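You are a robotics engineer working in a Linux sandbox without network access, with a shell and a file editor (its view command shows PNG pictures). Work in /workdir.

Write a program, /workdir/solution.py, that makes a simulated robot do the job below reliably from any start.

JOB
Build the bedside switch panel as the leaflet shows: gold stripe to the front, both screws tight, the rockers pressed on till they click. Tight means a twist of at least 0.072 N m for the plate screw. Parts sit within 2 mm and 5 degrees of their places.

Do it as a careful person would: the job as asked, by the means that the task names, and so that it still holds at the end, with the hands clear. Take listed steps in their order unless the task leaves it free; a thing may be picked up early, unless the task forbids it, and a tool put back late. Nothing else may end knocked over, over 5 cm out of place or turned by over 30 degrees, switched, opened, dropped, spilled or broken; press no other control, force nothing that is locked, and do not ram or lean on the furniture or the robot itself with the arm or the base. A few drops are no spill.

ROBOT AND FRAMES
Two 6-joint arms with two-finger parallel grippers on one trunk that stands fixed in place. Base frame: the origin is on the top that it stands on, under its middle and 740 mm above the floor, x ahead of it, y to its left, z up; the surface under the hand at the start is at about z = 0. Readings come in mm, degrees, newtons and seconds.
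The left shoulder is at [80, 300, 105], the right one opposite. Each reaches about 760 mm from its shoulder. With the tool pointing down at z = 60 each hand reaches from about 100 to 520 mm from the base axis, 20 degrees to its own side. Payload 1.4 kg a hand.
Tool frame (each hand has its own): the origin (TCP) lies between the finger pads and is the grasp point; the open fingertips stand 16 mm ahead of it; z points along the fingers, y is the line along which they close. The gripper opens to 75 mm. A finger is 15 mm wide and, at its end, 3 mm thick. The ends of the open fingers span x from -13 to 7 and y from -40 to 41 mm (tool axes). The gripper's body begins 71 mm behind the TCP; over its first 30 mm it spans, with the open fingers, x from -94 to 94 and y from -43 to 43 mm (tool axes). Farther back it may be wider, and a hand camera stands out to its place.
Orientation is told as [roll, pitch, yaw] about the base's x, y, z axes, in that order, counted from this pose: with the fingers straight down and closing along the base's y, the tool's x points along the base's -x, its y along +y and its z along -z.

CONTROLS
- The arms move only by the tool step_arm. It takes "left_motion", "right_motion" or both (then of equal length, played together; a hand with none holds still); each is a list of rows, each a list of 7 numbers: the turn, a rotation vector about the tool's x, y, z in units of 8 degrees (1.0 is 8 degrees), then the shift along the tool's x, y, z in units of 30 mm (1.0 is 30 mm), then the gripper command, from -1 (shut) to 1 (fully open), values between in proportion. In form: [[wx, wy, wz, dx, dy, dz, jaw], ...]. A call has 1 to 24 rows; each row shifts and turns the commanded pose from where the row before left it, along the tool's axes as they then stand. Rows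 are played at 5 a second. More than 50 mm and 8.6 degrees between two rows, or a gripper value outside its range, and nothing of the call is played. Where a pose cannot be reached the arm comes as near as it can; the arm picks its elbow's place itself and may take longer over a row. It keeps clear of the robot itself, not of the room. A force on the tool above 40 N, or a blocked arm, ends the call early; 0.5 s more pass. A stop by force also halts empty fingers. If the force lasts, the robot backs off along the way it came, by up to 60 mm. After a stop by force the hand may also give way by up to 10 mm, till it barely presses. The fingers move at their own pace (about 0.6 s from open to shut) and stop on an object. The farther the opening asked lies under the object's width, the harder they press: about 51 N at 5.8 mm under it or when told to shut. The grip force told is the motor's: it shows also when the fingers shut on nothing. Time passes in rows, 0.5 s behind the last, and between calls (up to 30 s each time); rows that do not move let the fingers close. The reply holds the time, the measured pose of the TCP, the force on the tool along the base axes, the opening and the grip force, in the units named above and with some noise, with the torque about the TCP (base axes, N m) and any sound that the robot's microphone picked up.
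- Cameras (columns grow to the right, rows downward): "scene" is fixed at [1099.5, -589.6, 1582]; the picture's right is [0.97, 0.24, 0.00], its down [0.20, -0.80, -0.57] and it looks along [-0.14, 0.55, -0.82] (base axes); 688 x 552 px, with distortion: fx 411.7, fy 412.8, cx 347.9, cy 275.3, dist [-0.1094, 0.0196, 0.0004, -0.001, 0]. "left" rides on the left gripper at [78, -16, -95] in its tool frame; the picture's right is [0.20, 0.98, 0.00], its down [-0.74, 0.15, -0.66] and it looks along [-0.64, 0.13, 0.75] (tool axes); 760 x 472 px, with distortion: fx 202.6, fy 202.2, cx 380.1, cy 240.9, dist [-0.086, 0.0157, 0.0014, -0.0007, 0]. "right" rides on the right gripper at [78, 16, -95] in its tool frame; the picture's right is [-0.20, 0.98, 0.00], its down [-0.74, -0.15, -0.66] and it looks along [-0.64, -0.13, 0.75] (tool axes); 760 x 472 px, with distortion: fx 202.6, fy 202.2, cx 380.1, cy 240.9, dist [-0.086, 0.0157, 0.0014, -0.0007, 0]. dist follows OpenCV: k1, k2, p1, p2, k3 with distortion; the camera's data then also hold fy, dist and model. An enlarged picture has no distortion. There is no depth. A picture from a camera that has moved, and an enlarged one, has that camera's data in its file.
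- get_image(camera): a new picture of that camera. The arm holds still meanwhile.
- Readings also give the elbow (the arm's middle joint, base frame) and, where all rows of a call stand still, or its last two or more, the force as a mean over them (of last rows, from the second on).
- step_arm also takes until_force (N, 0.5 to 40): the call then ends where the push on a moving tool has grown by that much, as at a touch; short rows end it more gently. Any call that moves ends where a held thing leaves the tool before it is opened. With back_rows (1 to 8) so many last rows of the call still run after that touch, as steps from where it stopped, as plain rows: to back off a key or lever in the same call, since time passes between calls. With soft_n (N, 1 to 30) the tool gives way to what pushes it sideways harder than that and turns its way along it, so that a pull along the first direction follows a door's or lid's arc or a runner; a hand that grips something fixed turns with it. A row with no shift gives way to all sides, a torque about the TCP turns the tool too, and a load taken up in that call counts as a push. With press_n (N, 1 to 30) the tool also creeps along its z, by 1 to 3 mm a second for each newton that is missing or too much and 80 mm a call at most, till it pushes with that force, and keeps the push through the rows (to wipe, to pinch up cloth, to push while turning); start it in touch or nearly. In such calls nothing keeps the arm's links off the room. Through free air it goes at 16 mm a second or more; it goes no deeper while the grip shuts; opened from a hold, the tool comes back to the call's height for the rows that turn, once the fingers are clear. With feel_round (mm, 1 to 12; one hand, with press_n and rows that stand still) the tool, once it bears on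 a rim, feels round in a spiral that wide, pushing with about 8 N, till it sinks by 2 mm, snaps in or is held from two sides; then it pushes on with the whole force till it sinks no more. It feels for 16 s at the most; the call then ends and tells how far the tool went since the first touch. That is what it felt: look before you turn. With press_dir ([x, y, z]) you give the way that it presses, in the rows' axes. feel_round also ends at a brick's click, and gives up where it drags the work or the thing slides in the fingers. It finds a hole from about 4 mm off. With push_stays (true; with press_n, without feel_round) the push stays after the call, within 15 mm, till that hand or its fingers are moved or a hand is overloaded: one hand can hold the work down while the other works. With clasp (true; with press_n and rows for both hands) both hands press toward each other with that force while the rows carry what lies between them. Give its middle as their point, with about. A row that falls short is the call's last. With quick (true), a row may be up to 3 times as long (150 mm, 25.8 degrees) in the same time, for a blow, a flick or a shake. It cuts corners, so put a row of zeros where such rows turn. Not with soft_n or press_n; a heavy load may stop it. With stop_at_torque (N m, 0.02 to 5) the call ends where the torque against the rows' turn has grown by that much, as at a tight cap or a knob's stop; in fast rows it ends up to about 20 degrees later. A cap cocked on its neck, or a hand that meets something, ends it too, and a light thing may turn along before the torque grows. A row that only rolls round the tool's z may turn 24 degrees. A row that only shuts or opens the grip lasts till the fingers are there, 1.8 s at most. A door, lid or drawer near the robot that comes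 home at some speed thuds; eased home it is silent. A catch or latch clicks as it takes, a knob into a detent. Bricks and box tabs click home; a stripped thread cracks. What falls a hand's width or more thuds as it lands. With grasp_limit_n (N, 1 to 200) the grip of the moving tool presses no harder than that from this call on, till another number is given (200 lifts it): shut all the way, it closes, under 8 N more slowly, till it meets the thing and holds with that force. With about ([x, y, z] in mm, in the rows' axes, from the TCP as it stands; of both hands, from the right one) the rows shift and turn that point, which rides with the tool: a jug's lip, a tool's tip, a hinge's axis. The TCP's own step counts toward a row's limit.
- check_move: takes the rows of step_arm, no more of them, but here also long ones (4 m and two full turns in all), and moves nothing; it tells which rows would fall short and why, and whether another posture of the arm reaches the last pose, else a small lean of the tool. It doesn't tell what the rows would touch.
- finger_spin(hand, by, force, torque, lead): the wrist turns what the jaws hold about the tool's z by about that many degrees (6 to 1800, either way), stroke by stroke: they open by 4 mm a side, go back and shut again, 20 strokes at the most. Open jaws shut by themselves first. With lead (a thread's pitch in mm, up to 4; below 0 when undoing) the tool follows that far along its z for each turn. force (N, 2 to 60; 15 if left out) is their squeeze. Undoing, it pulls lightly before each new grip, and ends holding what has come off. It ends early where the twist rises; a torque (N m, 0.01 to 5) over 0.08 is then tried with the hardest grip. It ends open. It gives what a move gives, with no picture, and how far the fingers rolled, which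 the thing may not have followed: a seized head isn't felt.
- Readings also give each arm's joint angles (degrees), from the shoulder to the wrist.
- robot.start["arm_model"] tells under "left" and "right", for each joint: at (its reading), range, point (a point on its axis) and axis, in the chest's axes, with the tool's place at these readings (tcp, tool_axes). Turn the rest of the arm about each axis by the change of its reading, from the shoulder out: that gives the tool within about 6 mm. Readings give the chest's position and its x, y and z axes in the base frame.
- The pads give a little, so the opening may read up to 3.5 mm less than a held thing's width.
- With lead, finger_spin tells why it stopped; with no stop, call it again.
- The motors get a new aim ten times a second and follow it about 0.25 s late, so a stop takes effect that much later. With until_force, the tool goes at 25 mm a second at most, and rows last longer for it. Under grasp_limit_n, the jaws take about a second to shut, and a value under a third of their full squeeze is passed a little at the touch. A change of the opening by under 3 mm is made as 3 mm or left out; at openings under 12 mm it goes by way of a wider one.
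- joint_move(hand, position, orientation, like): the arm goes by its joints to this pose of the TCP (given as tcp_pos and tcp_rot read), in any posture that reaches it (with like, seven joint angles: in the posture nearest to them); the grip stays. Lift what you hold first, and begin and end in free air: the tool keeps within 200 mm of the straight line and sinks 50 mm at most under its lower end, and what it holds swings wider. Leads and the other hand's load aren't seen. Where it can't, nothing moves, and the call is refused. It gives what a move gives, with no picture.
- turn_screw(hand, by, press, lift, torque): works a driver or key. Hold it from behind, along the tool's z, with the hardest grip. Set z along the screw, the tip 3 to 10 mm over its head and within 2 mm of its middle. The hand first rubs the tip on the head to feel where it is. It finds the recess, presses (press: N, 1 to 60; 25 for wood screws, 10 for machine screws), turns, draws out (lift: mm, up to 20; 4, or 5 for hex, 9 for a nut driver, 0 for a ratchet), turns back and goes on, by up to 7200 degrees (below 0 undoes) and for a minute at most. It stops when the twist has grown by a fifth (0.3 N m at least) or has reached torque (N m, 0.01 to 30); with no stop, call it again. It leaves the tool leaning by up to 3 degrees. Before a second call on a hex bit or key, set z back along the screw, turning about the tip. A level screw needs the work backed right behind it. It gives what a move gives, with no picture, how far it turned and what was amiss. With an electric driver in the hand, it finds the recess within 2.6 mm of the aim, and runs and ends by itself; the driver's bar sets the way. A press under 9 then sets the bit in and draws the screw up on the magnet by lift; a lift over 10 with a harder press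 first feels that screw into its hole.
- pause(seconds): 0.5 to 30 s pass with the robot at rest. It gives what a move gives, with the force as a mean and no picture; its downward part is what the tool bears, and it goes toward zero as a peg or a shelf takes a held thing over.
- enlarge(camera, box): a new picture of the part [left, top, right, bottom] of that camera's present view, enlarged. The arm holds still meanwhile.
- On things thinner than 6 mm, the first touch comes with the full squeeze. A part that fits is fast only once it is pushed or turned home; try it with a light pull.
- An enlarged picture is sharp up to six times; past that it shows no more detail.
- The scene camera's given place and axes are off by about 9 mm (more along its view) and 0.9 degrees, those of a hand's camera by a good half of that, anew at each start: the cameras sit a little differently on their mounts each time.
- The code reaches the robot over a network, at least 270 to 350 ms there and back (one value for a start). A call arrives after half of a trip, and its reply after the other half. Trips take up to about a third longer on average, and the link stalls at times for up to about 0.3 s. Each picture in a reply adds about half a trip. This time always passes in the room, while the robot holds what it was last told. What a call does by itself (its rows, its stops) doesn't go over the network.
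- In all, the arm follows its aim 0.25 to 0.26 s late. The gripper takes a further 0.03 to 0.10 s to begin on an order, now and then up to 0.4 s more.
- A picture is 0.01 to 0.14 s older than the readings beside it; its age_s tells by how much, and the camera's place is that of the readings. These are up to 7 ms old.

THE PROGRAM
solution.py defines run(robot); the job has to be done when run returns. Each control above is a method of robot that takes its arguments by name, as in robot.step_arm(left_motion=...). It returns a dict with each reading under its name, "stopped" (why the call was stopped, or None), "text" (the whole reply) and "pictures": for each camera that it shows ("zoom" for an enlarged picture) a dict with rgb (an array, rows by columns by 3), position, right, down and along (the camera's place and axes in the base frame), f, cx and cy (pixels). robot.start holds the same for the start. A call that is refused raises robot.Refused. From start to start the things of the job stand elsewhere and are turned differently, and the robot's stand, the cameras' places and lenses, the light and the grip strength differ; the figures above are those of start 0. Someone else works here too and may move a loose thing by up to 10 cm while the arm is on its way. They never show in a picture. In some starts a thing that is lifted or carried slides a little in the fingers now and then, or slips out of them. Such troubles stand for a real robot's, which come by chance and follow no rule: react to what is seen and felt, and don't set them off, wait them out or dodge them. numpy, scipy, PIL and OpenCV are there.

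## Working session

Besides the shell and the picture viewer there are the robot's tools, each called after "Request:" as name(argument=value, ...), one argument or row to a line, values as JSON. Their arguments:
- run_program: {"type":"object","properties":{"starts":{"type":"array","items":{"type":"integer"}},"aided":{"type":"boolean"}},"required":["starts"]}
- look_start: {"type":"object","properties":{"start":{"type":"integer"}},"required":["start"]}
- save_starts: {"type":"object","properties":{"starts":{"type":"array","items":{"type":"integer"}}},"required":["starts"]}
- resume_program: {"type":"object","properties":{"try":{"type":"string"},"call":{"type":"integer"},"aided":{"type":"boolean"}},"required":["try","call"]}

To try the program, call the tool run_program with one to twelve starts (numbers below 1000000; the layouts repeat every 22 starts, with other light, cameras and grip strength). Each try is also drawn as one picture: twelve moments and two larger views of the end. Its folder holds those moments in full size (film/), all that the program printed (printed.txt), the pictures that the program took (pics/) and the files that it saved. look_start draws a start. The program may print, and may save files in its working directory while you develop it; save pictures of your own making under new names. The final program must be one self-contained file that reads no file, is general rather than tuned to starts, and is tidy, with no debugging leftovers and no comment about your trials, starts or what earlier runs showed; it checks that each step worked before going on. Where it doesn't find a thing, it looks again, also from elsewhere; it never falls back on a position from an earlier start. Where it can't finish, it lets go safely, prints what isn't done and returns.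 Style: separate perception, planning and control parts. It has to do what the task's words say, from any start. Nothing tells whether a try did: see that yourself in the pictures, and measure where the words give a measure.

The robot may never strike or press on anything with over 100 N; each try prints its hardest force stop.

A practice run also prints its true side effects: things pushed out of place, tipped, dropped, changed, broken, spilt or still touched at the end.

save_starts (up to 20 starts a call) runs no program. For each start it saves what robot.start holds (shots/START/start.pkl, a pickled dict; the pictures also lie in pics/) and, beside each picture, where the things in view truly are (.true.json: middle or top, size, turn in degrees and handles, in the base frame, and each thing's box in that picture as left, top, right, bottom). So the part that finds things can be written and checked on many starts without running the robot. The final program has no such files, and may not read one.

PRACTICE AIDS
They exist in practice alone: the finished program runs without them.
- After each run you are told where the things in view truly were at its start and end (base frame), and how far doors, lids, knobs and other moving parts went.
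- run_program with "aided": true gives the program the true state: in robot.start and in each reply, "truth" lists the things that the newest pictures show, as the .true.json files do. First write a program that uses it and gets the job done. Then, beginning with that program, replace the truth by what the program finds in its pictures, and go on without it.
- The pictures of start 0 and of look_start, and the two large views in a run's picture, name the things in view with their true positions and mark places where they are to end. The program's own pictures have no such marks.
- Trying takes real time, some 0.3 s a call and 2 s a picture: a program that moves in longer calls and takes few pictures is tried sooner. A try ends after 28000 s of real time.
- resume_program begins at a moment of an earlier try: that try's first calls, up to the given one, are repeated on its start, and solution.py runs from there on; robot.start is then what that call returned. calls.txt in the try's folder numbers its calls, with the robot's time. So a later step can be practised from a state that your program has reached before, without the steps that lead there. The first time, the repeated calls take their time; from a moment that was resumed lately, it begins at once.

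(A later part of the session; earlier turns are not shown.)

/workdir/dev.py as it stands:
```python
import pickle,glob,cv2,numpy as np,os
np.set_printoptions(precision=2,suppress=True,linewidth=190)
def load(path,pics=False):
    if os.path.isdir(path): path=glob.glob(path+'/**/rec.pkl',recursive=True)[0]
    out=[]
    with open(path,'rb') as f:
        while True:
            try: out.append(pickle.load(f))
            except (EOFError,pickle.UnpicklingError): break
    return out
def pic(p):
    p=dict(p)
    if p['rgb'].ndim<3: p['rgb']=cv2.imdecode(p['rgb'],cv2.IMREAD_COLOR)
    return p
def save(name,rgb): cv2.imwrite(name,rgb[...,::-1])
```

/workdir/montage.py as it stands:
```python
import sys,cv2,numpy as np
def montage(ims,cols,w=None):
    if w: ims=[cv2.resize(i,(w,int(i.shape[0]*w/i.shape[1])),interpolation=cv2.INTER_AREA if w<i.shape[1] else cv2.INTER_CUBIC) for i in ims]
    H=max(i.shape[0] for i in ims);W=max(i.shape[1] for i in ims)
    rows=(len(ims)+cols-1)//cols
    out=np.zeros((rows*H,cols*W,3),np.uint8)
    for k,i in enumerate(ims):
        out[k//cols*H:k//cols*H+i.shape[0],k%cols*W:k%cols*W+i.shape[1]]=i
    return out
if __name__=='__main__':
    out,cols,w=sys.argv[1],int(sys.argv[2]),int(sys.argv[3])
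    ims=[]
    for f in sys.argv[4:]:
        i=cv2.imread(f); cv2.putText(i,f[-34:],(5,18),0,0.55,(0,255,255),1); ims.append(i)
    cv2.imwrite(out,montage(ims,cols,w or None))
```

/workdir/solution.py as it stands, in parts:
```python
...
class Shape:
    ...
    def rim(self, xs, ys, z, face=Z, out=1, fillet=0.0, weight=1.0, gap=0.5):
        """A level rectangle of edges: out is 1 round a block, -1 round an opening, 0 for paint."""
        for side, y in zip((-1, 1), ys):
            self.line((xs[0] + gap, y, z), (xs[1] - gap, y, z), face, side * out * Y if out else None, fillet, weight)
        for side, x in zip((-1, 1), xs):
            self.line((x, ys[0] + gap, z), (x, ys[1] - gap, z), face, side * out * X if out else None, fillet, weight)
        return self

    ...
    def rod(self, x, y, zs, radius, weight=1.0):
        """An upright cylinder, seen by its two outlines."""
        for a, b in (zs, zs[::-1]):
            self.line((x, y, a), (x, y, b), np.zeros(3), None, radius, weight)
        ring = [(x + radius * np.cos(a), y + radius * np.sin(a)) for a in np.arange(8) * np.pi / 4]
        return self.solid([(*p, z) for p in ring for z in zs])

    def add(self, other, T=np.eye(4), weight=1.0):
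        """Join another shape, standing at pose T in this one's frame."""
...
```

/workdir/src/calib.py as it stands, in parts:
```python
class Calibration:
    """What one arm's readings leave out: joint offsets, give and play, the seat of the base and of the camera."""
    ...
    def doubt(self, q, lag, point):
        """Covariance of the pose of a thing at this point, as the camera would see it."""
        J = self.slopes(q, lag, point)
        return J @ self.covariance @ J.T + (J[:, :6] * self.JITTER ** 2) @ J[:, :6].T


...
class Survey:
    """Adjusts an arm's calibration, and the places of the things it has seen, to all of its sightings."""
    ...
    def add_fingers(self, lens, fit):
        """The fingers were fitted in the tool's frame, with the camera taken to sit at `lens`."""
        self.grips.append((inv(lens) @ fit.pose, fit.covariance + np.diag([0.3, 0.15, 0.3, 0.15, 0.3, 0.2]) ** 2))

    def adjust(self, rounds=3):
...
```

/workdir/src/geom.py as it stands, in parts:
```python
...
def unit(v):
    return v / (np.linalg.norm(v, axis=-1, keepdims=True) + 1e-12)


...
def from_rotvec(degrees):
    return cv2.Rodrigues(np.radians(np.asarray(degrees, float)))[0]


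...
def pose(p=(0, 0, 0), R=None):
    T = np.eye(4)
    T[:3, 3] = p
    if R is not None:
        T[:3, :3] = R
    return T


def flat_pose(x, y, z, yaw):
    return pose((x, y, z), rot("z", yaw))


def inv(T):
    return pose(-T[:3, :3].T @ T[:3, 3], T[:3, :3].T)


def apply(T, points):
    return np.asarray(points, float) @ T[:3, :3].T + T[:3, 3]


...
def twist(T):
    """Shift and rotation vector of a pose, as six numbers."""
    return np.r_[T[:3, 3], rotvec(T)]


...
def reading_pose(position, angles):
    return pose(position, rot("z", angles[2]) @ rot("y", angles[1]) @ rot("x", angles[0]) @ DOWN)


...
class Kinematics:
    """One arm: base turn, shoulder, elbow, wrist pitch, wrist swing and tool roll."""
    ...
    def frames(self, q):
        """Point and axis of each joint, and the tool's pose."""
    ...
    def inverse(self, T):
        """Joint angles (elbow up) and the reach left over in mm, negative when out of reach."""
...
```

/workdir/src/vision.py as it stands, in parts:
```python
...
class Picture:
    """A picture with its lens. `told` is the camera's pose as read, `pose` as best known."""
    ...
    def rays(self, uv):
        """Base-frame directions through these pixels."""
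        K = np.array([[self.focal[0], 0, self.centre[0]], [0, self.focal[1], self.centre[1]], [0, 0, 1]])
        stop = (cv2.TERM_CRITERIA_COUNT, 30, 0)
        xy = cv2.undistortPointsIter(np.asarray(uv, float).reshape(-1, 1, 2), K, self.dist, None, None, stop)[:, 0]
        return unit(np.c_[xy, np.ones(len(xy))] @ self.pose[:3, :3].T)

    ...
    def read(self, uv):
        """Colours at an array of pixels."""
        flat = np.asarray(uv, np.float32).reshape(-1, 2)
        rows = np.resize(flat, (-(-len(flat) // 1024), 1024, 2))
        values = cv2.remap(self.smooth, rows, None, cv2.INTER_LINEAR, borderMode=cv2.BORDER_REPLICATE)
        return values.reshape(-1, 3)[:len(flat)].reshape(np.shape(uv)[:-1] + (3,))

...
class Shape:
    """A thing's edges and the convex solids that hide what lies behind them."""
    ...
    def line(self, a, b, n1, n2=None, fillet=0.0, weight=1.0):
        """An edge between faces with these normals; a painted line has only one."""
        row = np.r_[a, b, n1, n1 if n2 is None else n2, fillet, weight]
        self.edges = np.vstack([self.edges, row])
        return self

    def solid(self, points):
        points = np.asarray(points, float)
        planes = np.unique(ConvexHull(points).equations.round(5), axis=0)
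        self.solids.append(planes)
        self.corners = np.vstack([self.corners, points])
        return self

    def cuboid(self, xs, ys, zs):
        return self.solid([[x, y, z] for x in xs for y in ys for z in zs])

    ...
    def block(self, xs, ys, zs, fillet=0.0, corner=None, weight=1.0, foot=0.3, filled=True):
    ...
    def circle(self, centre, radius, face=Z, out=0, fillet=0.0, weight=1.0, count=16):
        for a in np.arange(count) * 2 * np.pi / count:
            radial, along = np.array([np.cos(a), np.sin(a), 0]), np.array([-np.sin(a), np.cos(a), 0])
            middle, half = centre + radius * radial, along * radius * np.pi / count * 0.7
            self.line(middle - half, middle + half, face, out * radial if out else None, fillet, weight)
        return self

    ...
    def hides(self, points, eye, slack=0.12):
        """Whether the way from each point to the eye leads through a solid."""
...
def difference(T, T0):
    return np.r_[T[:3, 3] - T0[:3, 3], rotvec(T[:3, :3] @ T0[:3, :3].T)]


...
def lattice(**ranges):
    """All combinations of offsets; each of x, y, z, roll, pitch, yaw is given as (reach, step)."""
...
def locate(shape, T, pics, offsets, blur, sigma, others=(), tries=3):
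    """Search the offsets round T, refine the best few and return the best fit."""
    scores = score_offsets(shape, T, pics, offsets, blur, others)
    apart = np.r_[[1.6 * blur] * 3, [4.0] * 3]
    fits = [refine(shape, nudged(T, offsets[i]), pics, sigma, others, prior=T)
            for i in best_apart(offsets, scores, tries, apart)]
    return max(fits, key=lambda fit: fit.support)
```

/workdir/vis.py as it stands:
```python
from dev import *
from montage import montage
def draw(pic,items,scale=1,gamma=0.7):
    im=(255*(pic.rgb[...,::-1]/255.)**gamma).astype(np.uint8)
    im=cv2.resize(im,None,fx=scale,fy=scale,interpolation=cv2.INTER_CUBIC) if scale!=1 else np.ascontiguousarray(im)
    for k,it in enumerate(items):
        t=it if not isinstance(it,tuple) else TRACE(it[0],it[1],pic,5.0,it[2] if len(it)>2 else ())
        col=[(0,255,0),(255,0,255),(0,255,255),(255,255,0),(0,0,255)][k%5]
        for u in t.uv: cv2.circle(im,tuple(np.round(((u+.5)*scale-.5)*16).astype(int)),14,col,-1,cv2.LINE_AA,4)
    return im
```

View /workdir/tmp/m1.png

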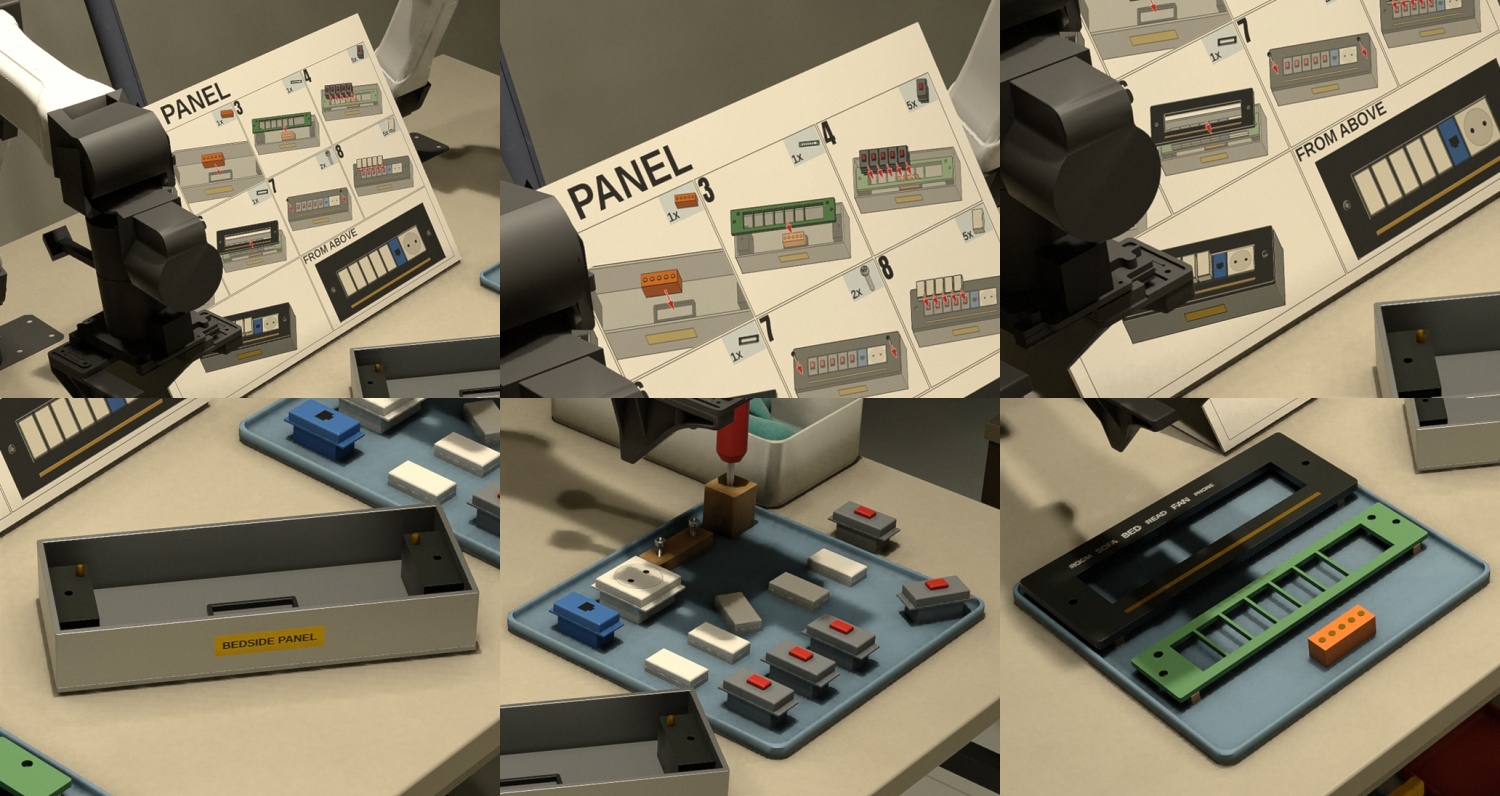

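```bash
cd /workdir
cat > src/parts.py <<'E'


# ======================================================================================
# The things of the job (origin in the middle of the underside, front toward -y)
# ======================================================================================

BOX_SIZE, WALL, FLOOR, LEDGE = np.array([269.0, 105.0, 47.0]), 3.8, 6.0, 39.8
GRID_TOP, COVER_TOP, FLANGE, MODULE_TOP = LEDGE + 5.0, 55.0, 17.5, 26.5
SLOTS = (-87.5, -62.5, -37.5, -12.5, 12.5, 37.5, 75.0)
SCREW_X, SCREW_LENGTH = 120.0, 26.0
TRAY_FLOOR, BATTENS = 4.0, 14.0


def box_shape():
    x, y, z = BOX_SIZE / (2, 2, 1)
    s = Shape().block((-x, x), (-y, y), (0, z), fillet=0.3, corner=1.7, filled=False).cuboid((-x, x), (-y, y), (0, FLOOR))
    s.rim((WALL - x, x - WALL), (WALL - y, y - WALL), z, out=-1)
    s.rim((WALL - x, x - WALL), (WALL - y, y - WALL), FLOOR, out=0, weight=0.4)
    s.block((-29.5, 29.5), (-13.5, 13.5), (FLOOR, 10.6), corner=1.5, foot=1, filled=False)
    s.rim((-26.5, 26.5), (-10.5, 10.5), 10.6, out=-1).rim((-26.5, 26.5), (-10.5, 10.5), FLOOR, out=0)
    for k in (-1, 1):
        s.cuboid((-x, x), (k * y, k * (y - WALL)), (0, z)).cuboid((k * x, k * (x - WALL)), (-y, y), (0, z))
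        s.cuboid((-29.5, 29.5), (k * 10.5, k * 13.5), (FLOOR, 10.6)).cuboid((k * 26.5, k * 29.5), (-13.5, 13.5), (FLOOR, 10.6))
        s.block(sorted((k * 104, k * (x - 2))), (-30, 30), (FLOOR, LEDGE), foot=1)
        s.circle((k * SCREW_X, 0, LEDGE), 2.7, out=-1)
        s.rod(k * 110, 19, (LEDGE + 0.5, LEDGE + 5), 3).circle((k * 110, 19, 46.7), 1.5, out=1, count=8)
    return s


def grid_shape():
    s = Shape().block((-128, 128), (-30, 30), (0, 5), fillet=0.3, corner=2, foot=1, filled=False)
    bars = (-100, -75, -50, -25, 0, 25, 50, 100)
    for a, b in zip(bars, bars[1:]):
        s.rim((a + 1.25, b - 1.25), (-20.5, 20.5), 5, Z, -1).rim((a + 1.25, b - 1.25), (-20.5, 20.5), 0, -Z, -1)
    for a in bars[1:-1]:
        s.cuboid((a - 1.25, a + 1.25), (-20.5, 20.5), (0, 5))
    for k in (-1, 1):
        s.cuboid((-128, 128), (k * 20.5, k * 30), (0, 5)).cuboid((k * 98.75, k * 128), (-30, 30), (0, 5))
        s.circle((k * SCREW_X, 0, 5), 3.4, out=-1).circle((k * 110, 19, 5), 3.6, out=-1)
    return s


def cover_shape():
    x, y = BOX_SIZE[:2] / 2
    s = Shape().block((-x, x), (-y, y), (0, 8), fillet=0.5, corner=3, foot=1, filled=False)
    s.rim((-100.75, 100.75), (-24.25, 24.25), 8, Z, -1).rim((-100.75, 100.75), (-24.25, 24.25), 0, -Z, -1)
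    s.rim((-100.3, 100.3), (-42, -38), 8, out=0)
    for k in (-1, 1):
        s.cuboid((-x, x), (k * 24.25, k * y), (0, 8)).cuboid((k * 100.75, k * x), (-y, y), (0, 8))
        s.circle((k * SCREW_X, 0, 8), 3.4, out=-1)
    return s


def terminal_shape():
    s = Shape().block((-26, 26), (-10, 10), (0, 20), fillet=0.5, foot=1)
    for k in range(-2, 3):
        s.circle((10 * k, 0, 20.1), 2.8)
    return s


def module_shape(half):
    s = Shape().block((1.2 - half, half - 1.2), (-20, 20), (0, FLANGE), corner=0.5, foot=0.6)
    s.block((-half, half), (-28, 28), (FLANGE, FLANGE + 1.5), foot=1)
    return s.block((-half, half), (-23.5, 23.5), (FLANGE + 1.5, MODULE_TOP), fillet=1, foot=0.5)


def switch_shape():
    return module_shape(12.2).block((-5, 5), (-8, 8), (MODULE_TOP, 30.4), fillet=0.8, foot=1)


def jack_shape():
    s, mouth = module_shape(12.2), [(-6, 4.5), (6, 4.5), (6, -4.4), (3, -4.4), (3, -6.8), (-3, -6.8), (-3, -4.4), (-6, -4.4)]
    for a, b in zip(mouth, mouth[1:] + mouth[:1]):
        s.line((*a, MODULE_TOP + 0.1), (*b, MODULE_TOP + 0.1), Z)
    return s


def socket_shape():
    return module_shape(24.7).circle((-9.5, 0, MODULE_TOP + 0.1), 2.6).circle((9.5, 0, MODULE_TOP + 0.1), 2.6)


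def rocker_shape():
    return Shape().block((-11, 11), (-22, 22), (0, 11), fillet=1, foot=1)


def screw_shape():
    s = Shape().rod(0, 0, (1, 21), 2.4).rod(0, 0, (22.3, 25), 4.5, weight=2)
    return s.circle((0, 0, 22), 4.5, -Z, 1).circle((0, 0, SCREW_LENGTH), 4.5, Z, 1, fillet=1)


def hand_shape(width):
    """The gripper in its tool frame: the fingers' edges, and solids for the fingers and the body."""
    s = Shape()
    for k in (-1, 1):
        def at(x, y, z):
            return np.array([x, k * (width / 2 + y), z])
        ridge = [at(6, 3.92, 12), at(6, 8.1, -11.6), at(6, 17.84, -35)]
        for a, b in zip(ridge, ridge[1:]):
            out = unit(np.cross(b - a, X))
            s.line(a, b, X, unit(out * np.sign(out[1]) * k - 0.5 * X), 1.5)
        s.line(at(6.26, 0.6, 15.6), at(6.26, 2.0, 15.6), X, Z, weight=3)
        s.line(at(-8.6, 0.2, 13), at(-33, 1.0, -15), -k * Y, unit(np.array([-1, 0, 0.7])))
        s.line(at(4, 0.2, 15.9), at(-7.6, 0.2, 15.9), -k * Y, Z)
        levels = [[at(6, 0, z), at(6, y, z), at(x, 0, z), at(x, 2.5, z)] for x, y, z in FINGER]
        for a, b in zip(levels, levels[1:]):
            s.solid(a + b)
    return s.cuboid((-94, 8), (-45, 45), (-101, -68))


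FINGER = ((-7.5, 3.0, 15.7), (-30, 8.0, -12), (-58, 20.5, -42), (-88, 10, -68))
E
cat > tmp/h1.py <<'E'
for f in ('geom','vision','parts','calib'): exec(open(f'src/{f}.py').read())
from dev import *
import vis; vis.TRACE=Trace
from vis import draw,montage
L=load('runs/009_start1');D={x[0]:x for x in L}
ims=[]
for n,side in ((8,'right'),(21,'left')):
    p=Picture(pic(D[n][3]['pictures'][side]));r=D[n-1][3]
    T=reading_pose(r[side+'_tcp_pos'],r[side+'_tcp_rot'])
    h=hand_shape(75)
    uv=np.stack(np.meshgrid(np.arange(760),np.arange(472)),-1).reshape(-1,2)
    pts=apply(inv(T),p.pose[:3,3]+400*p.rays(uv))
    m=h.hides(pts,apply(inv(T),p.pose[:3,3])).reshape(472,760).astype(np.uint8)
    im=draw(p,[(h,T)],gamma=.5)
    im[cv2.morphologyEx(m,cv2.MORPH_GRADIENT,np.ones((2,2),np.uint8))>0]=(0,0,255)
    ims.append(im[180:,180:620])
cv2.imwrite('tmp/m1.png',montage(ims,2,750))
E
./py tmp/h1.py
```

```text
(no output)
```

View /workdir/tmp/m1.png

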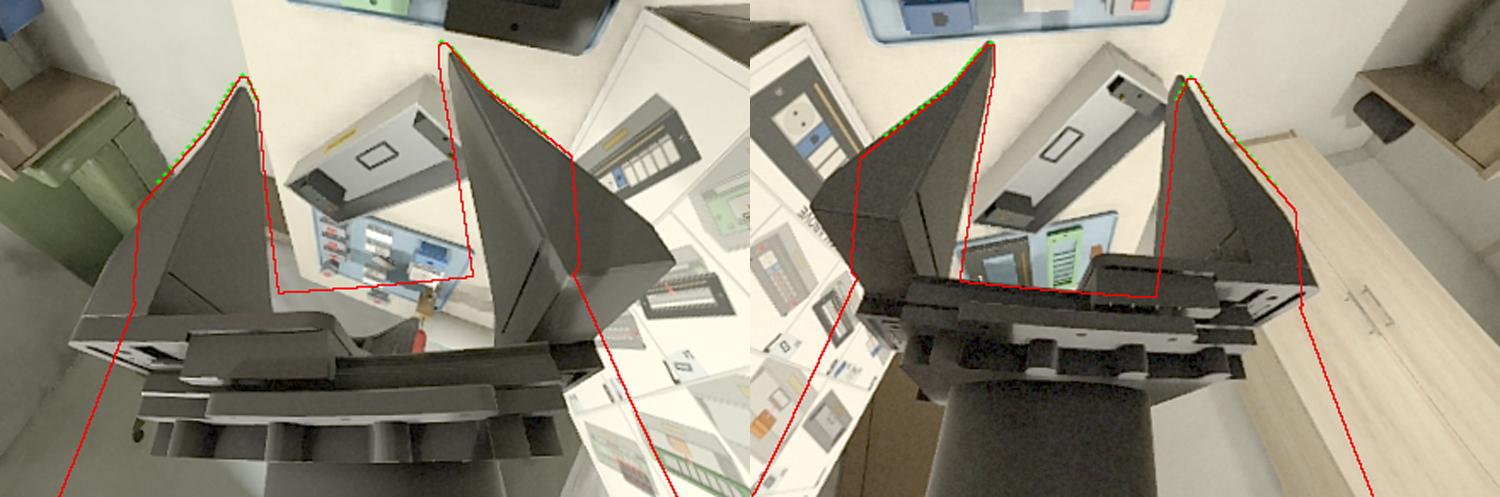

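```bash
cd /workdir && sed -i 's/^FINGER = .*/FINGER = ((-7.5, 3.0, 15.7), (-30, 8.0, -12), (-74, 28.0, -58), (-88, 26.0, -70))/; s/s.cuboid((-94, 8), (-45, 45), (-101, -68))/s.cuboid((-94, 6), (-48, 48), (-101, -70))/' src/parts.py && cat tmp/f1.py | head -14 && cat > tmp/h1.py <<'E'
for f in ('geom','vision','parts','calib'): exec(open(f'src/{f}.py').read())
from dev import *
import vis; vis.TRACE=Trace
from vis import draw,montage
ims=[]
for st in (1,3):
 L=load(f'runs/009_start{st}');D={x[0]:x for x in L}
 for ns,side in (((6,8,10,12),'right'),((19,21,23,25),'left')):
    P=[]
    for n in ns:
        p=Picture(pic(D[n][3]['pictures'][side]));r=D[n-1][3]
        p.pose=inv(reading_pose(r[side+'_tcp_pos'],r[side+'_tcp_rot']))@p.pose;P.append(p)
    h=hand_shape(75);p=P[1]
    f=locate(h,np.eye(4),P,lattice(x=(9,3),y=(9,1.5),z=(9,3)),1.5,[5,5,5,.7,.7,.7])
    T=f.pose;print(st,side,p.pose[:3,3],twist(T),f.support)
    uv=np.stack(np.meshgrid(np.arange(760),np.arange(472)),-1).reshape(-1,2)
    pts=apply(inv(T),p.pose[:3,3]+400*p.rays(uv))
    m=h.hides(pts,apply(inv(T),p.pose[:3,3])).reshape(472,760).astype(np.uint8)
    im=draw(p,[(h,T)],gamma=.5)
    im[cv2.morphologyEx(m,cv2.MORPH_GRADIENT,np.ones((2,2),np.uint8))>0]=(0,0,255)
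    ims.append(im[180:,180:620])
cv2.imwrite('tmp/m1.png',montage(ims,2,560))
E
./py tmp/h1.py
```

```text
exec(open('tmp/ba.py').read())
MOUNT={('1','right'):[-1.66,-3.15,5.35,-.15,-.1,-.36],('1','left'):[1.02,1.94,-8.5,-.29,.35,-.74],('3','right'):[4.82,1.18,2.21,.35,-.38,-.62],('3','left'):[-3,.64,-1.22,0,.13,.48],('7','right'):[-4.19,4.93,.76,1.16,.47,.16],('7','left'):[3.29,-2.66,-3.33,.22,-.49,.59]}
S={}
for st in '137':
    L=load('runs/008_start'+st)
    for i,x in enumerate(L):
        if x[1]=='enlarge' and x[2]['camera']!='scene' and L[i-1][1]=='step_arm':
            side=x[2]['camera'];r=L[i-1][3];p=Picture(pic(x[3]['pictures']['zoom']))
            r0=L[0][3];M=inv(reading_pose(r0[side+'_tcp_pos'],r0[side+'_tcp_rot']))@Picture(pic(r0['pictures'][side])).told
            p.pose=M@from_twist(np.array(MOUNT[st,side]));p.w=r[side+'_width'];p.M=M
            S.setdefault((st,side),[]).append(p)
if __name__=='__main__':
  for k,v in S.items(): print(k,[p.w for p in v],twist(v[0].M))
  def tri(key,obs):
1 right [ 77.58  15.72 -94.47] [ 0.16  1.63 -7.41 -0.11  0.06 -0.16] 0.7868888592370191
1 left [ 77.38 -15.5  -93.76] [-4.16 -1.91  7.01 -0.2   0.12  0.23] 0.8144762597842496
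3 right [ 77.31  15.64 -94.61] [ 2.09 -3.96 -0.9  -0.42 -0.44  0.55] 0.7136031150611241
3 left [ 76.92 -15.75 -93.78] [ 0.48  2.09  2.35  0.38  0.06 -0.3 ] 0.7795171244535197
```

View /workdir/tmp/m1.png

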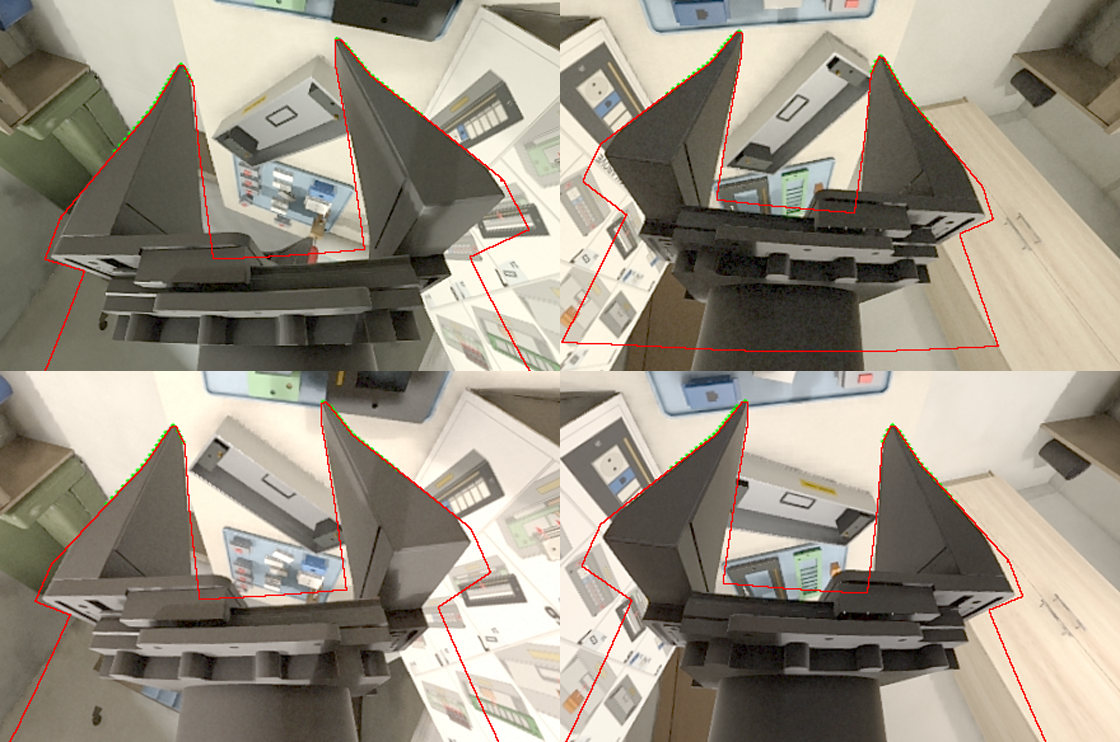

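```bash
cd /workdir && cat > tmp/s9.py <<'E'
import sys,pickle
for f in ('geom','vision','parts','calib'): exec(open(f'src/{f}.py').read())
from dev import *
import vis; vis.TRACE=Trace
from vis import draw,montage
def cmds(L):
    cmd={};out={}
    for n,name,kw,r,_ in L:
        if name=='joint_move': cmd[kw['hand']]=reading_pose(kw['position'],kw['orientation'])
        if name=='step_arm':
            for s in ('left','right'):
                for row in kw.get(s+'_motion',[]): cmd[s]=cmd[s]@pose(np.array(row[3:6])*30,from_rotvec(np.array(row[:3])*8))
        out[n]=dict(cmd)
    return out
class O: pass
def truth(st):
    import json
    T={}
    for c in ('scene','left','right'):
        for t in json.load(open(f'shots/{st}/pics/000_{c}.true.json'))['things']: T[t['name'],tuple(t['centre'])]=t
    return list(T.values())
def tpose(t): return flat_pose(t['centre'][0],t['centre'][1],t['foot_top_z'][0],t['yaw'])
def shots9(st):
    L=load(f'runs/009_start{st}');C=cmds(L);out={}
    for side in ('right','left'):
        k=Kinematics(side);r0=L[0][3]
        M=inv(reading_pose(r0[side+'_tcp_pos'],r0[side+'_tcp_rot']))@Picture(pic(r0['pictures'][side])).told
        c=Calibration(k,M);S=[]
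        for x in L:
            if x[1]=='get_image' and x[2]['camera']==side:
                o=O();o.pic=Picture(pic(x[3]['pictures'][side]));o.q=k.inverse(o.pic.told@inv(M))[0];o.lag=k.inverse(C[x[0]][side])[0]-o.q;o.n=x[0];S.append(o)
        out[side]=c,S
    return out
H75=hand_shape(75)
def aim(c,o):
    tool=c.tool(o.q,o.lag);o.camera=o.pic.pose=tool@c.lens;o.pic.hidden_by=[(H75,tool)]
SH={'wall box':box_shape(),'grid frame':grid_shape(),'cover plate':cover_shape()}
def calibrate(st,verbose=False):
    A=shots9(st);TR={t['name']:tpose(t) for t in truth(st)}
    for side,(c,S) in A.items():
        sv=Survey(c)
        for o in S: o.pic.pose=c.lens;o.pic.hidden_by=[]
        f=locate(H75,np.eye(4),[o.pic for o in S],lattice(x=(9,3),y=(9,1.5),z=(9,3)),1.5,[5,5,5,.7,.7,.7])
        sv.add_fingers(c.lens,f);sv.adjust()
        todo=[(0,'grid frame'),(1,'grid frame'),(1,'cover plate'),(0,'cover plate'),(2,'cover plate'),(2,'grid frame'),(4,'wall box'),(3,'wall box'),(0,'wall box'),(1,'wall box')] if side=='right' else [(4,'wall box'),(3,'wall box'),(0,'wall box'),(1,'wall box'),(2,'wall box')]
        for j,(i,name) in enumerate(todo):
            o=S[i];aim(c,o);T=sv.places.get(name,TR[name])
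            sd=np.sqrt(np.diag(c.doubt(o.q,o.lag,T[:3,3])))
            off=lattice(x=(27,3),y=(27,3),z=(16,4),yaw=(4,2),roll=(3,3),pitch=(3,3)) if j==0 else lattice(x=(15,2.5),y=(15,2.5),z=(6,3),yaw=(3,1.5))
            f=locate(SH[name],T,[o.pic],off,2.5,[20]*3+[5]*3 if j==0 else np.maximum(sd*2,[8,8,2,.5,.5,2]))
            if verbose: print(st,side,i,name,'sd',sd,round(f.support,2),round(f.amount),difference(f.pose,T))
            if f.support>.45 and f.amount>25: sv.add(name,TR[name][2,3],o,f);sv.adjust()
        if verbose: print(side,{k:difference(T,TR[k])[[0,1,5]] for k,T in sv.places.items()},c.values[0])
        for o in S: aim(c,o)
    return A
if __name__=='__main__':
    for st in sys.argv[1:]:
        A=calibrate(st,len(sys.argv)<4)
        pickle.dump({s:(c.values,c.covariance) for s,(c,S) in A.items()},open(f'data/cal9_{st}.pkl','wb'))
E
time ./py tmp/s9.py 1 3
```

```text
1 right 0 grid frame sd [8.72 6.25 7.58 1.35 2.29 2.03] 0.66 230 [-14.61  -0.07  -9.85   0.66   3.13  -2.09]
1 right 1 grid frame sd [5.35 5.47 1.61 0.86 0.76 1.93] 0.67 255 [-1.78 -2.11  0.18 -0.3   0.54  0.21]
1 right 1 cover plate sd [4.08 3.47 1.41 0.55 0.57 1.  ] 0.76 167 [-2.29  0.14  0.69 -0.03 -0.08 -0.38]
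1 right 0 cover plate sd [3.85 3.37 1.15 0.48 0.51 1.02] 0.79 192 [ 0.5   0.34 -0.46  0.13  0.02 -0.07]
1 right 2 cover plate sd [3.69 3.44 1.38 0.51 0.54 0.84] 0.67 169 [-0.04 -0.69  0.61 -0.23  0.2  -0.06]
1 right 2 grid frame sd [3.53 3.72 1.03 0.38 0.41 0.83] 0.7 208 [ 1.13  0.13 -0.28  0.09 -0.43 -0.1 ]
1 right 4 wall box sd [4.46 3.75 1.75 0.38 0.45 0.8 ] 0.71 262 [ 0.12 -0.52  1.07 -0.02 -0.03 -0.18]
1 right 3 wall box sd [4.73 3.42 1.31 0.26 0.35 0.78] 0.7 199 [ 0.33  0.54 -0.38 -0.07 -0.04  0.1 ]
1 right 0 wall box sd [5.07 3.39 1.44 0.22 0.29 0.73] 0.8 179 [ 0.27 -1.1   1.25  0.04  0.    0.13]
1 right 1 wall box sd [4.43 3.26 0.88 0.15 0.23 0.58] 0.7 186 [-0.32 -1.22  1.25  0.12  0.05  0.03]
right {'grid frame': array([-1.54, -0.14, -0.19]), 'cover plate': array([-1.43, -0.14, -0.07]), 'wall box': array([-0.07, -1.04,  0.01])} [ 0.03 -0.11 -0.07 -2.83 -0.19 -1.89]
1 left 4 wall box sd [8.55 7.84 8.54 1.4  2.35 1.93] 0.71 273 [ 8.26 -5.13  4.19  0.24 -2.98 -1.2 ]
1 left 3 wall box sd [6.94 4.45 1.53 0.43 0.55 1.81] 0.74 214 [ 0.49 -1.56 -0.54 -0.07 -0.08 -0.01]
1 left 0 wall box sd [7.13 4.1  2.57 0.51 0.68 1.03] 0.71 141 [-5.3  -1.5   0.51 -0.5   0.49 -0.3 ]
1 left 1 wall box sd [4.38 3.63 1.25 0.32 0.34 0.69] 0.7 170 [-0.12 -0.22 -0.22 -0.11  0.03  0.21]
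1 left 2 wall box sd [4.42 3.54 1.15 0.3  0.3  0.64] 0.74 198 [ 0.57 -0.96 -0.74 -0.01 -0.01 -0.04]
left {'wall box': array([ 1.45, -2.12,  0.25])} [-0.06  0.12  0.1   1.14 -0.15  1.79]
3 right 0 grid frame sd [8.8  6.22 7.21 1.35 2.29 2.03] 0.64 227 [ 0.87  0.63  3.05  0.41 -1.01 -1.82]
3 right 1 grid frame sd [5.25 5.35 1.58 0.85 0.83 1.97] 0.65 247 [-1.71 -1.32 -0.4  -0.31  0.28 -0.03]
3 right 1 cover plate sd [4.14 3.52 1.52 0.59 0.62 1.01] 0.73 180 [-1.19  0.16 -0.6   0.32 -0.37 -0.25]
3 right 0 cover plate sd [3.83 3.4  1.07 0.51 0.51 1.03] 0.73 187 [ 0.28  0.59 -0.2   0.09  0.18 -0.12]
3 right 2 cover plate sd [3.7  3.44 1.36 0.53 0.56 0.85] 0.65 183 [-0.02 -0.28  0.89  0.28 -0.48 -0.16]
3 right 2 grid frame sd [3.51 3.6  0.96 0.38 0.43 0.84] 0.69 244 [ 1.19  0.11  0.08 -0.11 -0.61  0.04]
3 right 4 wall box sd [4.31 3.59 1.52 0.37 0.47 0.81] 0.72 256 [-1.17  2.05  0.38  0.27  0.13 -0.27]
3 right 3 wall box sd [4.55 3.3  1.22 0.24 0.37 0.79] 0.71 205 [ 0.05  0.34  0.64 -0.03  0.27  0.09]
3 right 0 wall box sd [4.9  3.29 1.39 0.23 0.3  0.75] 0.72 141 [-1.45 -0.96  0.61  0.36 -0.26  0.1 ]
3 right 1 wall box sd [4.3  3.19 0.86 0.16 0.24 0.61] 0.71 180 [-1.01 -0.08  0.61 -0.51  0.34  0.37]
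right {'grid frame': array([-1.37,  0.84, -0.5 ]), 'cover plate': array([-1.4 ,  0.46, -0.37]), 'wall box': array([-0.53,  0.84, -0.46])} [ 0.02  0.09  0.12  0.46 -0.15 -1.25]
3 left 4 wall box sd [8.64 7.65 8.47 1.41 2.35 1.93] 0.74 236 [ 13.69 -12.04  14.96  -1.75  -4.19   1.18]
3 left 3 wall box sd [7.68 4.24 1.69 0.49 0.55 1.86] 0.71 185 [ 3.85  2.74  1.05  0.    0.04 -0.33]
3 left 0 wall box sd [7.82 3.91 2.72 0.53 0.68 1.07] 0.75 180 [ 0.14 -1.21  2.02 -0.61  0.11 -0.05]
3 left 1 wall box sd [4.65 3.36 1.23 0.29 0.28 0.68] 0.72 162 [ 0.11 -0.62 -0.19  0.03 -0.1   0.2 ]
3 left 2 wall box sd [4.65 3.36 1.14 0.3  0.29 0.64] 0.75 159 [ 0.09  0.47  1.18 -0.05 -0.03  0.09]
left {'wall box': array([-0.44, -1.61, -0.25])} [ 0.04  0.28  0.22  3.93  0.08 -1.35]
real	0m7.676s
user	0m10.711s
sys	0m1.139s
```

```bash
cd /workdir && ./py tmp/s9.py 0 1 2 3 4 5 6 7 8 9 && cat > tmp/l2.py <<'E'
exec(open('tmp/s9.py').read().split("if __name__")[0])
def load9(st):
    A=shots9(st);V=pickle.load(open(f'data/cal9_{st}.pkl','rb'))
    for s,(c,S) in A.items():
        c.values,c.covariance=V[s]
        for o in S: aim(c,o)
    return A
def leaf(W,H,lean,part):
    u=np.array([0,np.cos(np.radians(lean)),np.sin(np.radians(lean))]);n=np.cross(X,u)
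    s=Shape();P=lambda a,b:a*X+b*u
    if part==0: s.line(P(-W/2,0),P(W/2,0),n)
    for k in (-1,1):
        if part in(0,k): s.line(P(k*W/2,0),P(k*W/2,H),n)
    if part==0: s.line(P(-W/2,H),P(W/2,H),n)
    return s
if __name__=='__main__':
  ims=[]
  for st in range(10):
    A=load9(st);P=[o.pic for s in A for o in A[s][1][1:]]
    best=None
    for W in (420,426,432,438):
        s=leaf(W,306,60,0)
        f=locate(s,flat_pose(295,0,3,90),P,lattice(x=(40,4),y=(60,4),yaw=(6,1.5)),3,[50,50,3,3,3,5])
        if best is None or f.support>best[0].support: best=f,W,s
    f,W,s=best
    print(st,W,round(f.support,2),difference(f.pose,flat_pose(0,0,0,90)))
    if st in(0,7): ims+=[draw(p,[(s,f.pose)],gamma=1) for p in (P[0],P[2],P[5],P[7])]
  cv2.imwrite('tmp/m1.png',montage(ims,4,450))
E
./py tmp/l2.py
```

```text
0 420 0.64 [297.31  23.69   6.02   0.06   0.16   3.13]
1 420 0.7 [304.73 -12.47  14.85  -0.21   0.42   3.32]
2 426 0.61 [301.68  14.01   7.53   0.64   0.27  -3.47]
3 420 0.72 [305.57  -1.22   6.79  -0.16   0.27   0.07]
4 420 0.6 [298.96  17.66   2.83  -0.11  -0.85  -1.09]
5 420 0.61 [307.22  -4.84   5.75  -0.3    0.43  -0.52]
6 426 0.61 [303.92  -5.37   7.47   0.07   0.54   1.19]
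7 426 0.59 [300.35 -35.76  13.99  -0.01   1.06   0.77]
8 420 0.69 [306.91   1.41   6.53  -0.01  -0.19  -0.15]
9 420 0.64 [303.34 -14.33   6.92  -0.1   -0.18  -1.71]
```

View /workdir/tmp/m1.png

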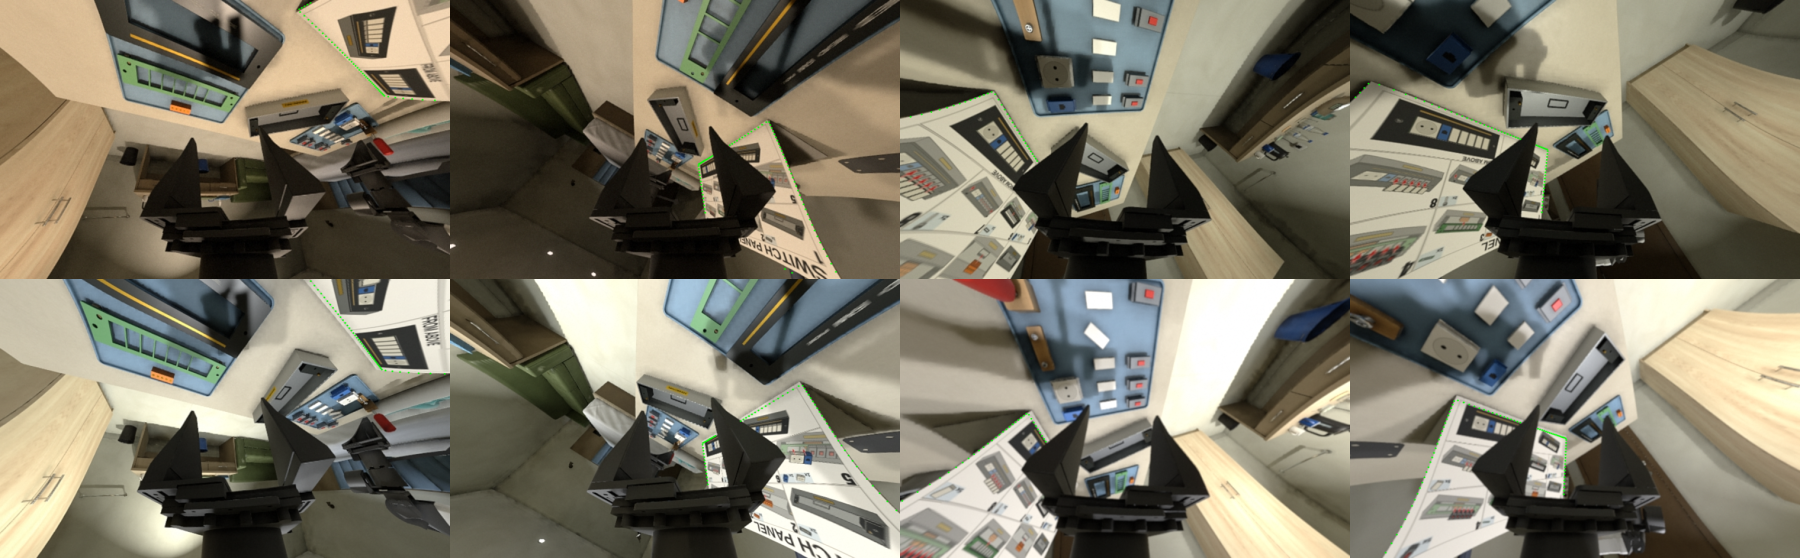

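```bash
cd /workdir && cat > tmp/l3.py <<'E'
exec(open('tmp/l2.py').read().split("if __name__")[0])
LF={}
for st in range(10):
    A=load9(st);P=[o.pic for s in A for o in A[s][1][1:]]
    s=leaf(420,297,60,0)
    f=locate(s,flat_pose(305,0,5,90),P,lattice(x=(20,4),y=(60,4),yaw=(6,1.5)),3,[50,50,.3,.1,.1,5]);LF[st]=f.pose
    print(st,round(f.support,2),difference(f.pose,flat_pose(0,0,0,90))[[0,1,2,5]])
pickle.dump(LF,open('data/leaf.pkl','wb'))
u=np.array([0,.5,.866]);n=np.cross(X,u)
def dist(T,pts):
    p=apply(inv(T),pts);a=np.c_[np.abs(p[:,0])-210,np.abs(p@u-148.5)-148.5,np.abs(p@n+3)-3]
    return np.linalg.norm(np.maximum(a,0),axis=1)
for st in (1,3,7):
    L=load(f'runs/008_start{st}');out=[]
    for x in L:
        if x[1]=='step_arm':
            for s in ('left','right'):
                if s+'_motion' in x[2]:
                    q=np.delete(x[3][s+'_joint angles'],2);P,A_,T=Kinematics(s).frames(q)
                    t=np.linspace(0,1,60)[:,None];d=dist(LF[st],P[1]+t*(P[2]-P[1]));d2=dist(LF[st],P[2]+t*(P[3]-P[2]))
                    out.append((d.min(),d.argmin()/59,d2.min(),s,q[:3],x[3]['stopped'],x[3][s+'_wrist_force']))
    for o in sorted(out,key=lambda o:o[0])[:9]: print(st,'%.1f at %.2f fore %.0f'%o[:3],*o[3:])
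E
./py tmp/l3.py
```

```text
Traceback (most recent call last):
  File "/workdir/tmp/l3.py", line 1, in <module>
    exec(open('tmp/l2.py').read().split("if __name__")[0])
    ~~~~^^^^^^^^^^^^^^^^^^^^^^^^^^^^^^^^^^^^^^^^^^^^^^^^^^
  File "<string>", line 1
    exec(open('tmp/s9.py').read().split("
                                        ^
SyntaxError: unterminated string literal (detected at line 1)
```

```bash
cd /workdir && cat >> dev.py <<'E'
def head(path):
    return open(path).read().split("\nif __name__")[0]
E
sed -i "1s/.*/from dev import head;exec(head('tmp\/s9.py'))/" tmp/l2.py && sed -i "1s/.*/from dev import head;exec(head('tmp\/l2.py'))/" tmp/l3.py && ./py tmp/l3.py
```

```text
0 0.62 [297.18  23.59   5.37   3.22]
1 0.68 [309.66 -11.79   5.85   3.1 ]
2 0.54 [296.68  11.65   4.64  -2.1 ]
3 0.68 [305.47  -1.05   5.94   0.04]
4 0.57 [296.46  17.81   5.18  -0.96]
5 0.63 [309.14  -3.65   5.26  -1.25]
6 0.57 [302.26  -6.17   4.56   1.69]
7 0.48 [299.77 -37.92   5.18   2.71]
8 0.67 [306.72   1.44   5.56  -0.14]
9 0.63 [303.14 -14.3    5.64  -1.73]
1 15.4 at 0.73 fore 67 right [38.  31.6 59.5] None [-2.6, -3.4, -2.1]
1 19.4 at 0.73 fore 72 right [25.1 32.2 46.7] stopped in row 7 (right hand): the arm was blocked (upper arm on something outside); the commanded pose is now the measured one [-0.3, -0.4, 2.6]
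1 20.5 at 0.71 fore 71 right [37.7 29.7 58.2] None [-4.9, -5.4, -2.6]
1 32.2 at 0.71 fore 79 right [28.2 25.8 59.7] None [-3.9, -1.9, -3.0]
1 34.4 at 0.71 fore 80 right [21.2 27.7 69.7] None [4.6, 2.5, 1.8]
1 37.6 at 0.71 fore 83 right [32.7 23.7 75.4] None [-2.6, -3.2, -2.1]
1 39.4 at 0.69 fore 86 right [13.9 39.4 44.5] None [-5.8, -1.5, -2.8]
1 39.4 at 0.69 fore 86 right [13.9 39.2 45. ] None [-6.7, -0.2, -3.9]
1 43.3 at 0.71 fore 85 right [16.9 26.4 62. ] None [-3.2, -0.7, -1.9]
3 9.2 at 0.69 fore 73 right [35.  41.8 51. ] stopped in row 7 (right hand): the arm was blocked; the commanded pose is now the measured one [3.5, 2.5, 1.2]
3 11.8 at 0.73 fore 69 left [37.1 36.3 46.3] None [-5.7, 3.4, -2.9]
3 18.4 at 0.73 fore 72 right [33.9 35.1 62.1] None [-3.6, -3.2, -1.4]
3 25.9 at 0.68 fore 81 right [28.6 39.6 43.3] None [0.4, -0.8, 0.1]
3 29.4 at 0.71 fore 78 left [37.3 27.5 67.3] None [-4.3, 5.1, -2.4]
3 30.3 at 0.71 fore 79 right [39.5 26.1 76.7] None [2.7, 1.8, -0.2]
3 34.0 at 0.71 fore 80 left [35.5 26.5 61. ] None [3.8, -2.1, 2.1]
3 35.4 at 0.73 fore 80 right [30.9 27.6 76.9] None [4.5, 1.8, 1.6]
3 36.1 at 0.71 fore 82 right [25.9 34.4 59. ] None [5.4, 1.6, 1.9]
7 0.5 at 0.68 fore 78 right [30.  30.2 56. ] None [-3.5, -2.3, -3.4]
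7 4.1 at 0.69 fore 75 right [34.6 30.5 51.4] stopped in row 9 (right hand): the arm was blocked (upper arm on something outside); the commanded pose is now the measured one [-1.8, -1.8, -0.5]
7 11.2 at 0.68 fore 80 right [32.1 27.  59.8] None [-3.3, -1.2, -2.3]
7 18.4 at 0.66 fore 85 right [16.7 25.8 67.8] None [-4.5, -1.5, -2.2]
7 19.0 at 0.68 fore 78 right [40.1 26.8 67.3] None [-4.6, -5.3, -3.0]
7 22.0 at 0.66 fore 87 right [23.8 22.1 57.3] None [-3.3, -2.3, -3.2]
7 25.8 at 0.68 fore 87 right [11.  27.8 60.5] None [-5.0, 0.1, -2.6]
7 32.2 at 0.66 fore 93 right [22.6 18.8 79.8] None [-0.5, -1.9, -1.8]
7 33.2 at 0.66 fore 92 right [14.3 20.  78.2] None [4.0, 0.8, 0.5]
```

```bash
cd /workdir && cat > tmp/l4.py <<'E'
from dev import head;exec(head('tmp/l2.py'))
LF=pickle.load(open('data/leaf.pkl','rb'));ims=[]
for st in (0,1,3,5,7,8):
    L=load(f'runs/009_start{st}');p=Picture(pic(L[-1][3]['pictures']['zoom']));R=[]
    for H in range(255,320,5):
        s=leaf(420,H,60,0)
        f=locate(s,LF[st],[p],lattice(x=(60,3),y=(60,3),z=(0,1)),3,[50,50,20,1,1,1])
        R.append((round(f.support,2),H,f))
    b=max(R,key=lambda r:r[0]);print(st,[r[:2] for r in sorted(R,key=lambda r:-r[0])[:4]],difference(b[2].pose,LF[st]))
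    ims.append(draw(p,[(leaf(420,b[1],60,0),b[2].pose)],gamma=.9))
cv2.imwrite('tmp/m1.png',montage(ims,3,520))
E
./py tmp/l4.py
```

```text
0 [(np.float64(0.7), 300), (np.float64(0.69), 295), (np.float64(0.69), 305), (np.float64(0.67), 310)] [ 12.6  -19.63 -15.21  -0.73  -0.56   0.59]
1 [(np.float64(0.72), 300), (np.float64(0.71), 305), (np.float64(0.65), 270), (np.float64(0.65), 310)] [-17.74 -12.48  20.74   0.04   0.8    0.74]
3 [(np.float64(0.82), 300), (np.float64(0.81), 295), (np.float64(0.76), 305), (np.float64(0.74), 310)] [ 0.47  8.55 12.41 -0.09  0.51 -0.57]
5 [(np.float64(0.49), 260), (np.float64(0.49), 265), (np.float64(0.48), 255), (np.float64(0.47), 275)] [ 79.43 -21.16  13.18  -0.28  -1.09  -0.81]
7 [(np.float64(0.68), 300), (np.float64(0.67), 305), (np.float64(0.65), 270), (np.float64(0.65), 315)] [13.19 34.21  9.24  0.    0.77 -0.89]
8 [(np.float64(0.75), 280), (np.float64(0.74), 290), (np.float64(0.73), 275), (np.float64(0.73), 285)] [-26.44 -33.63  -2.19  -0.35  -0.55   0.66]
```

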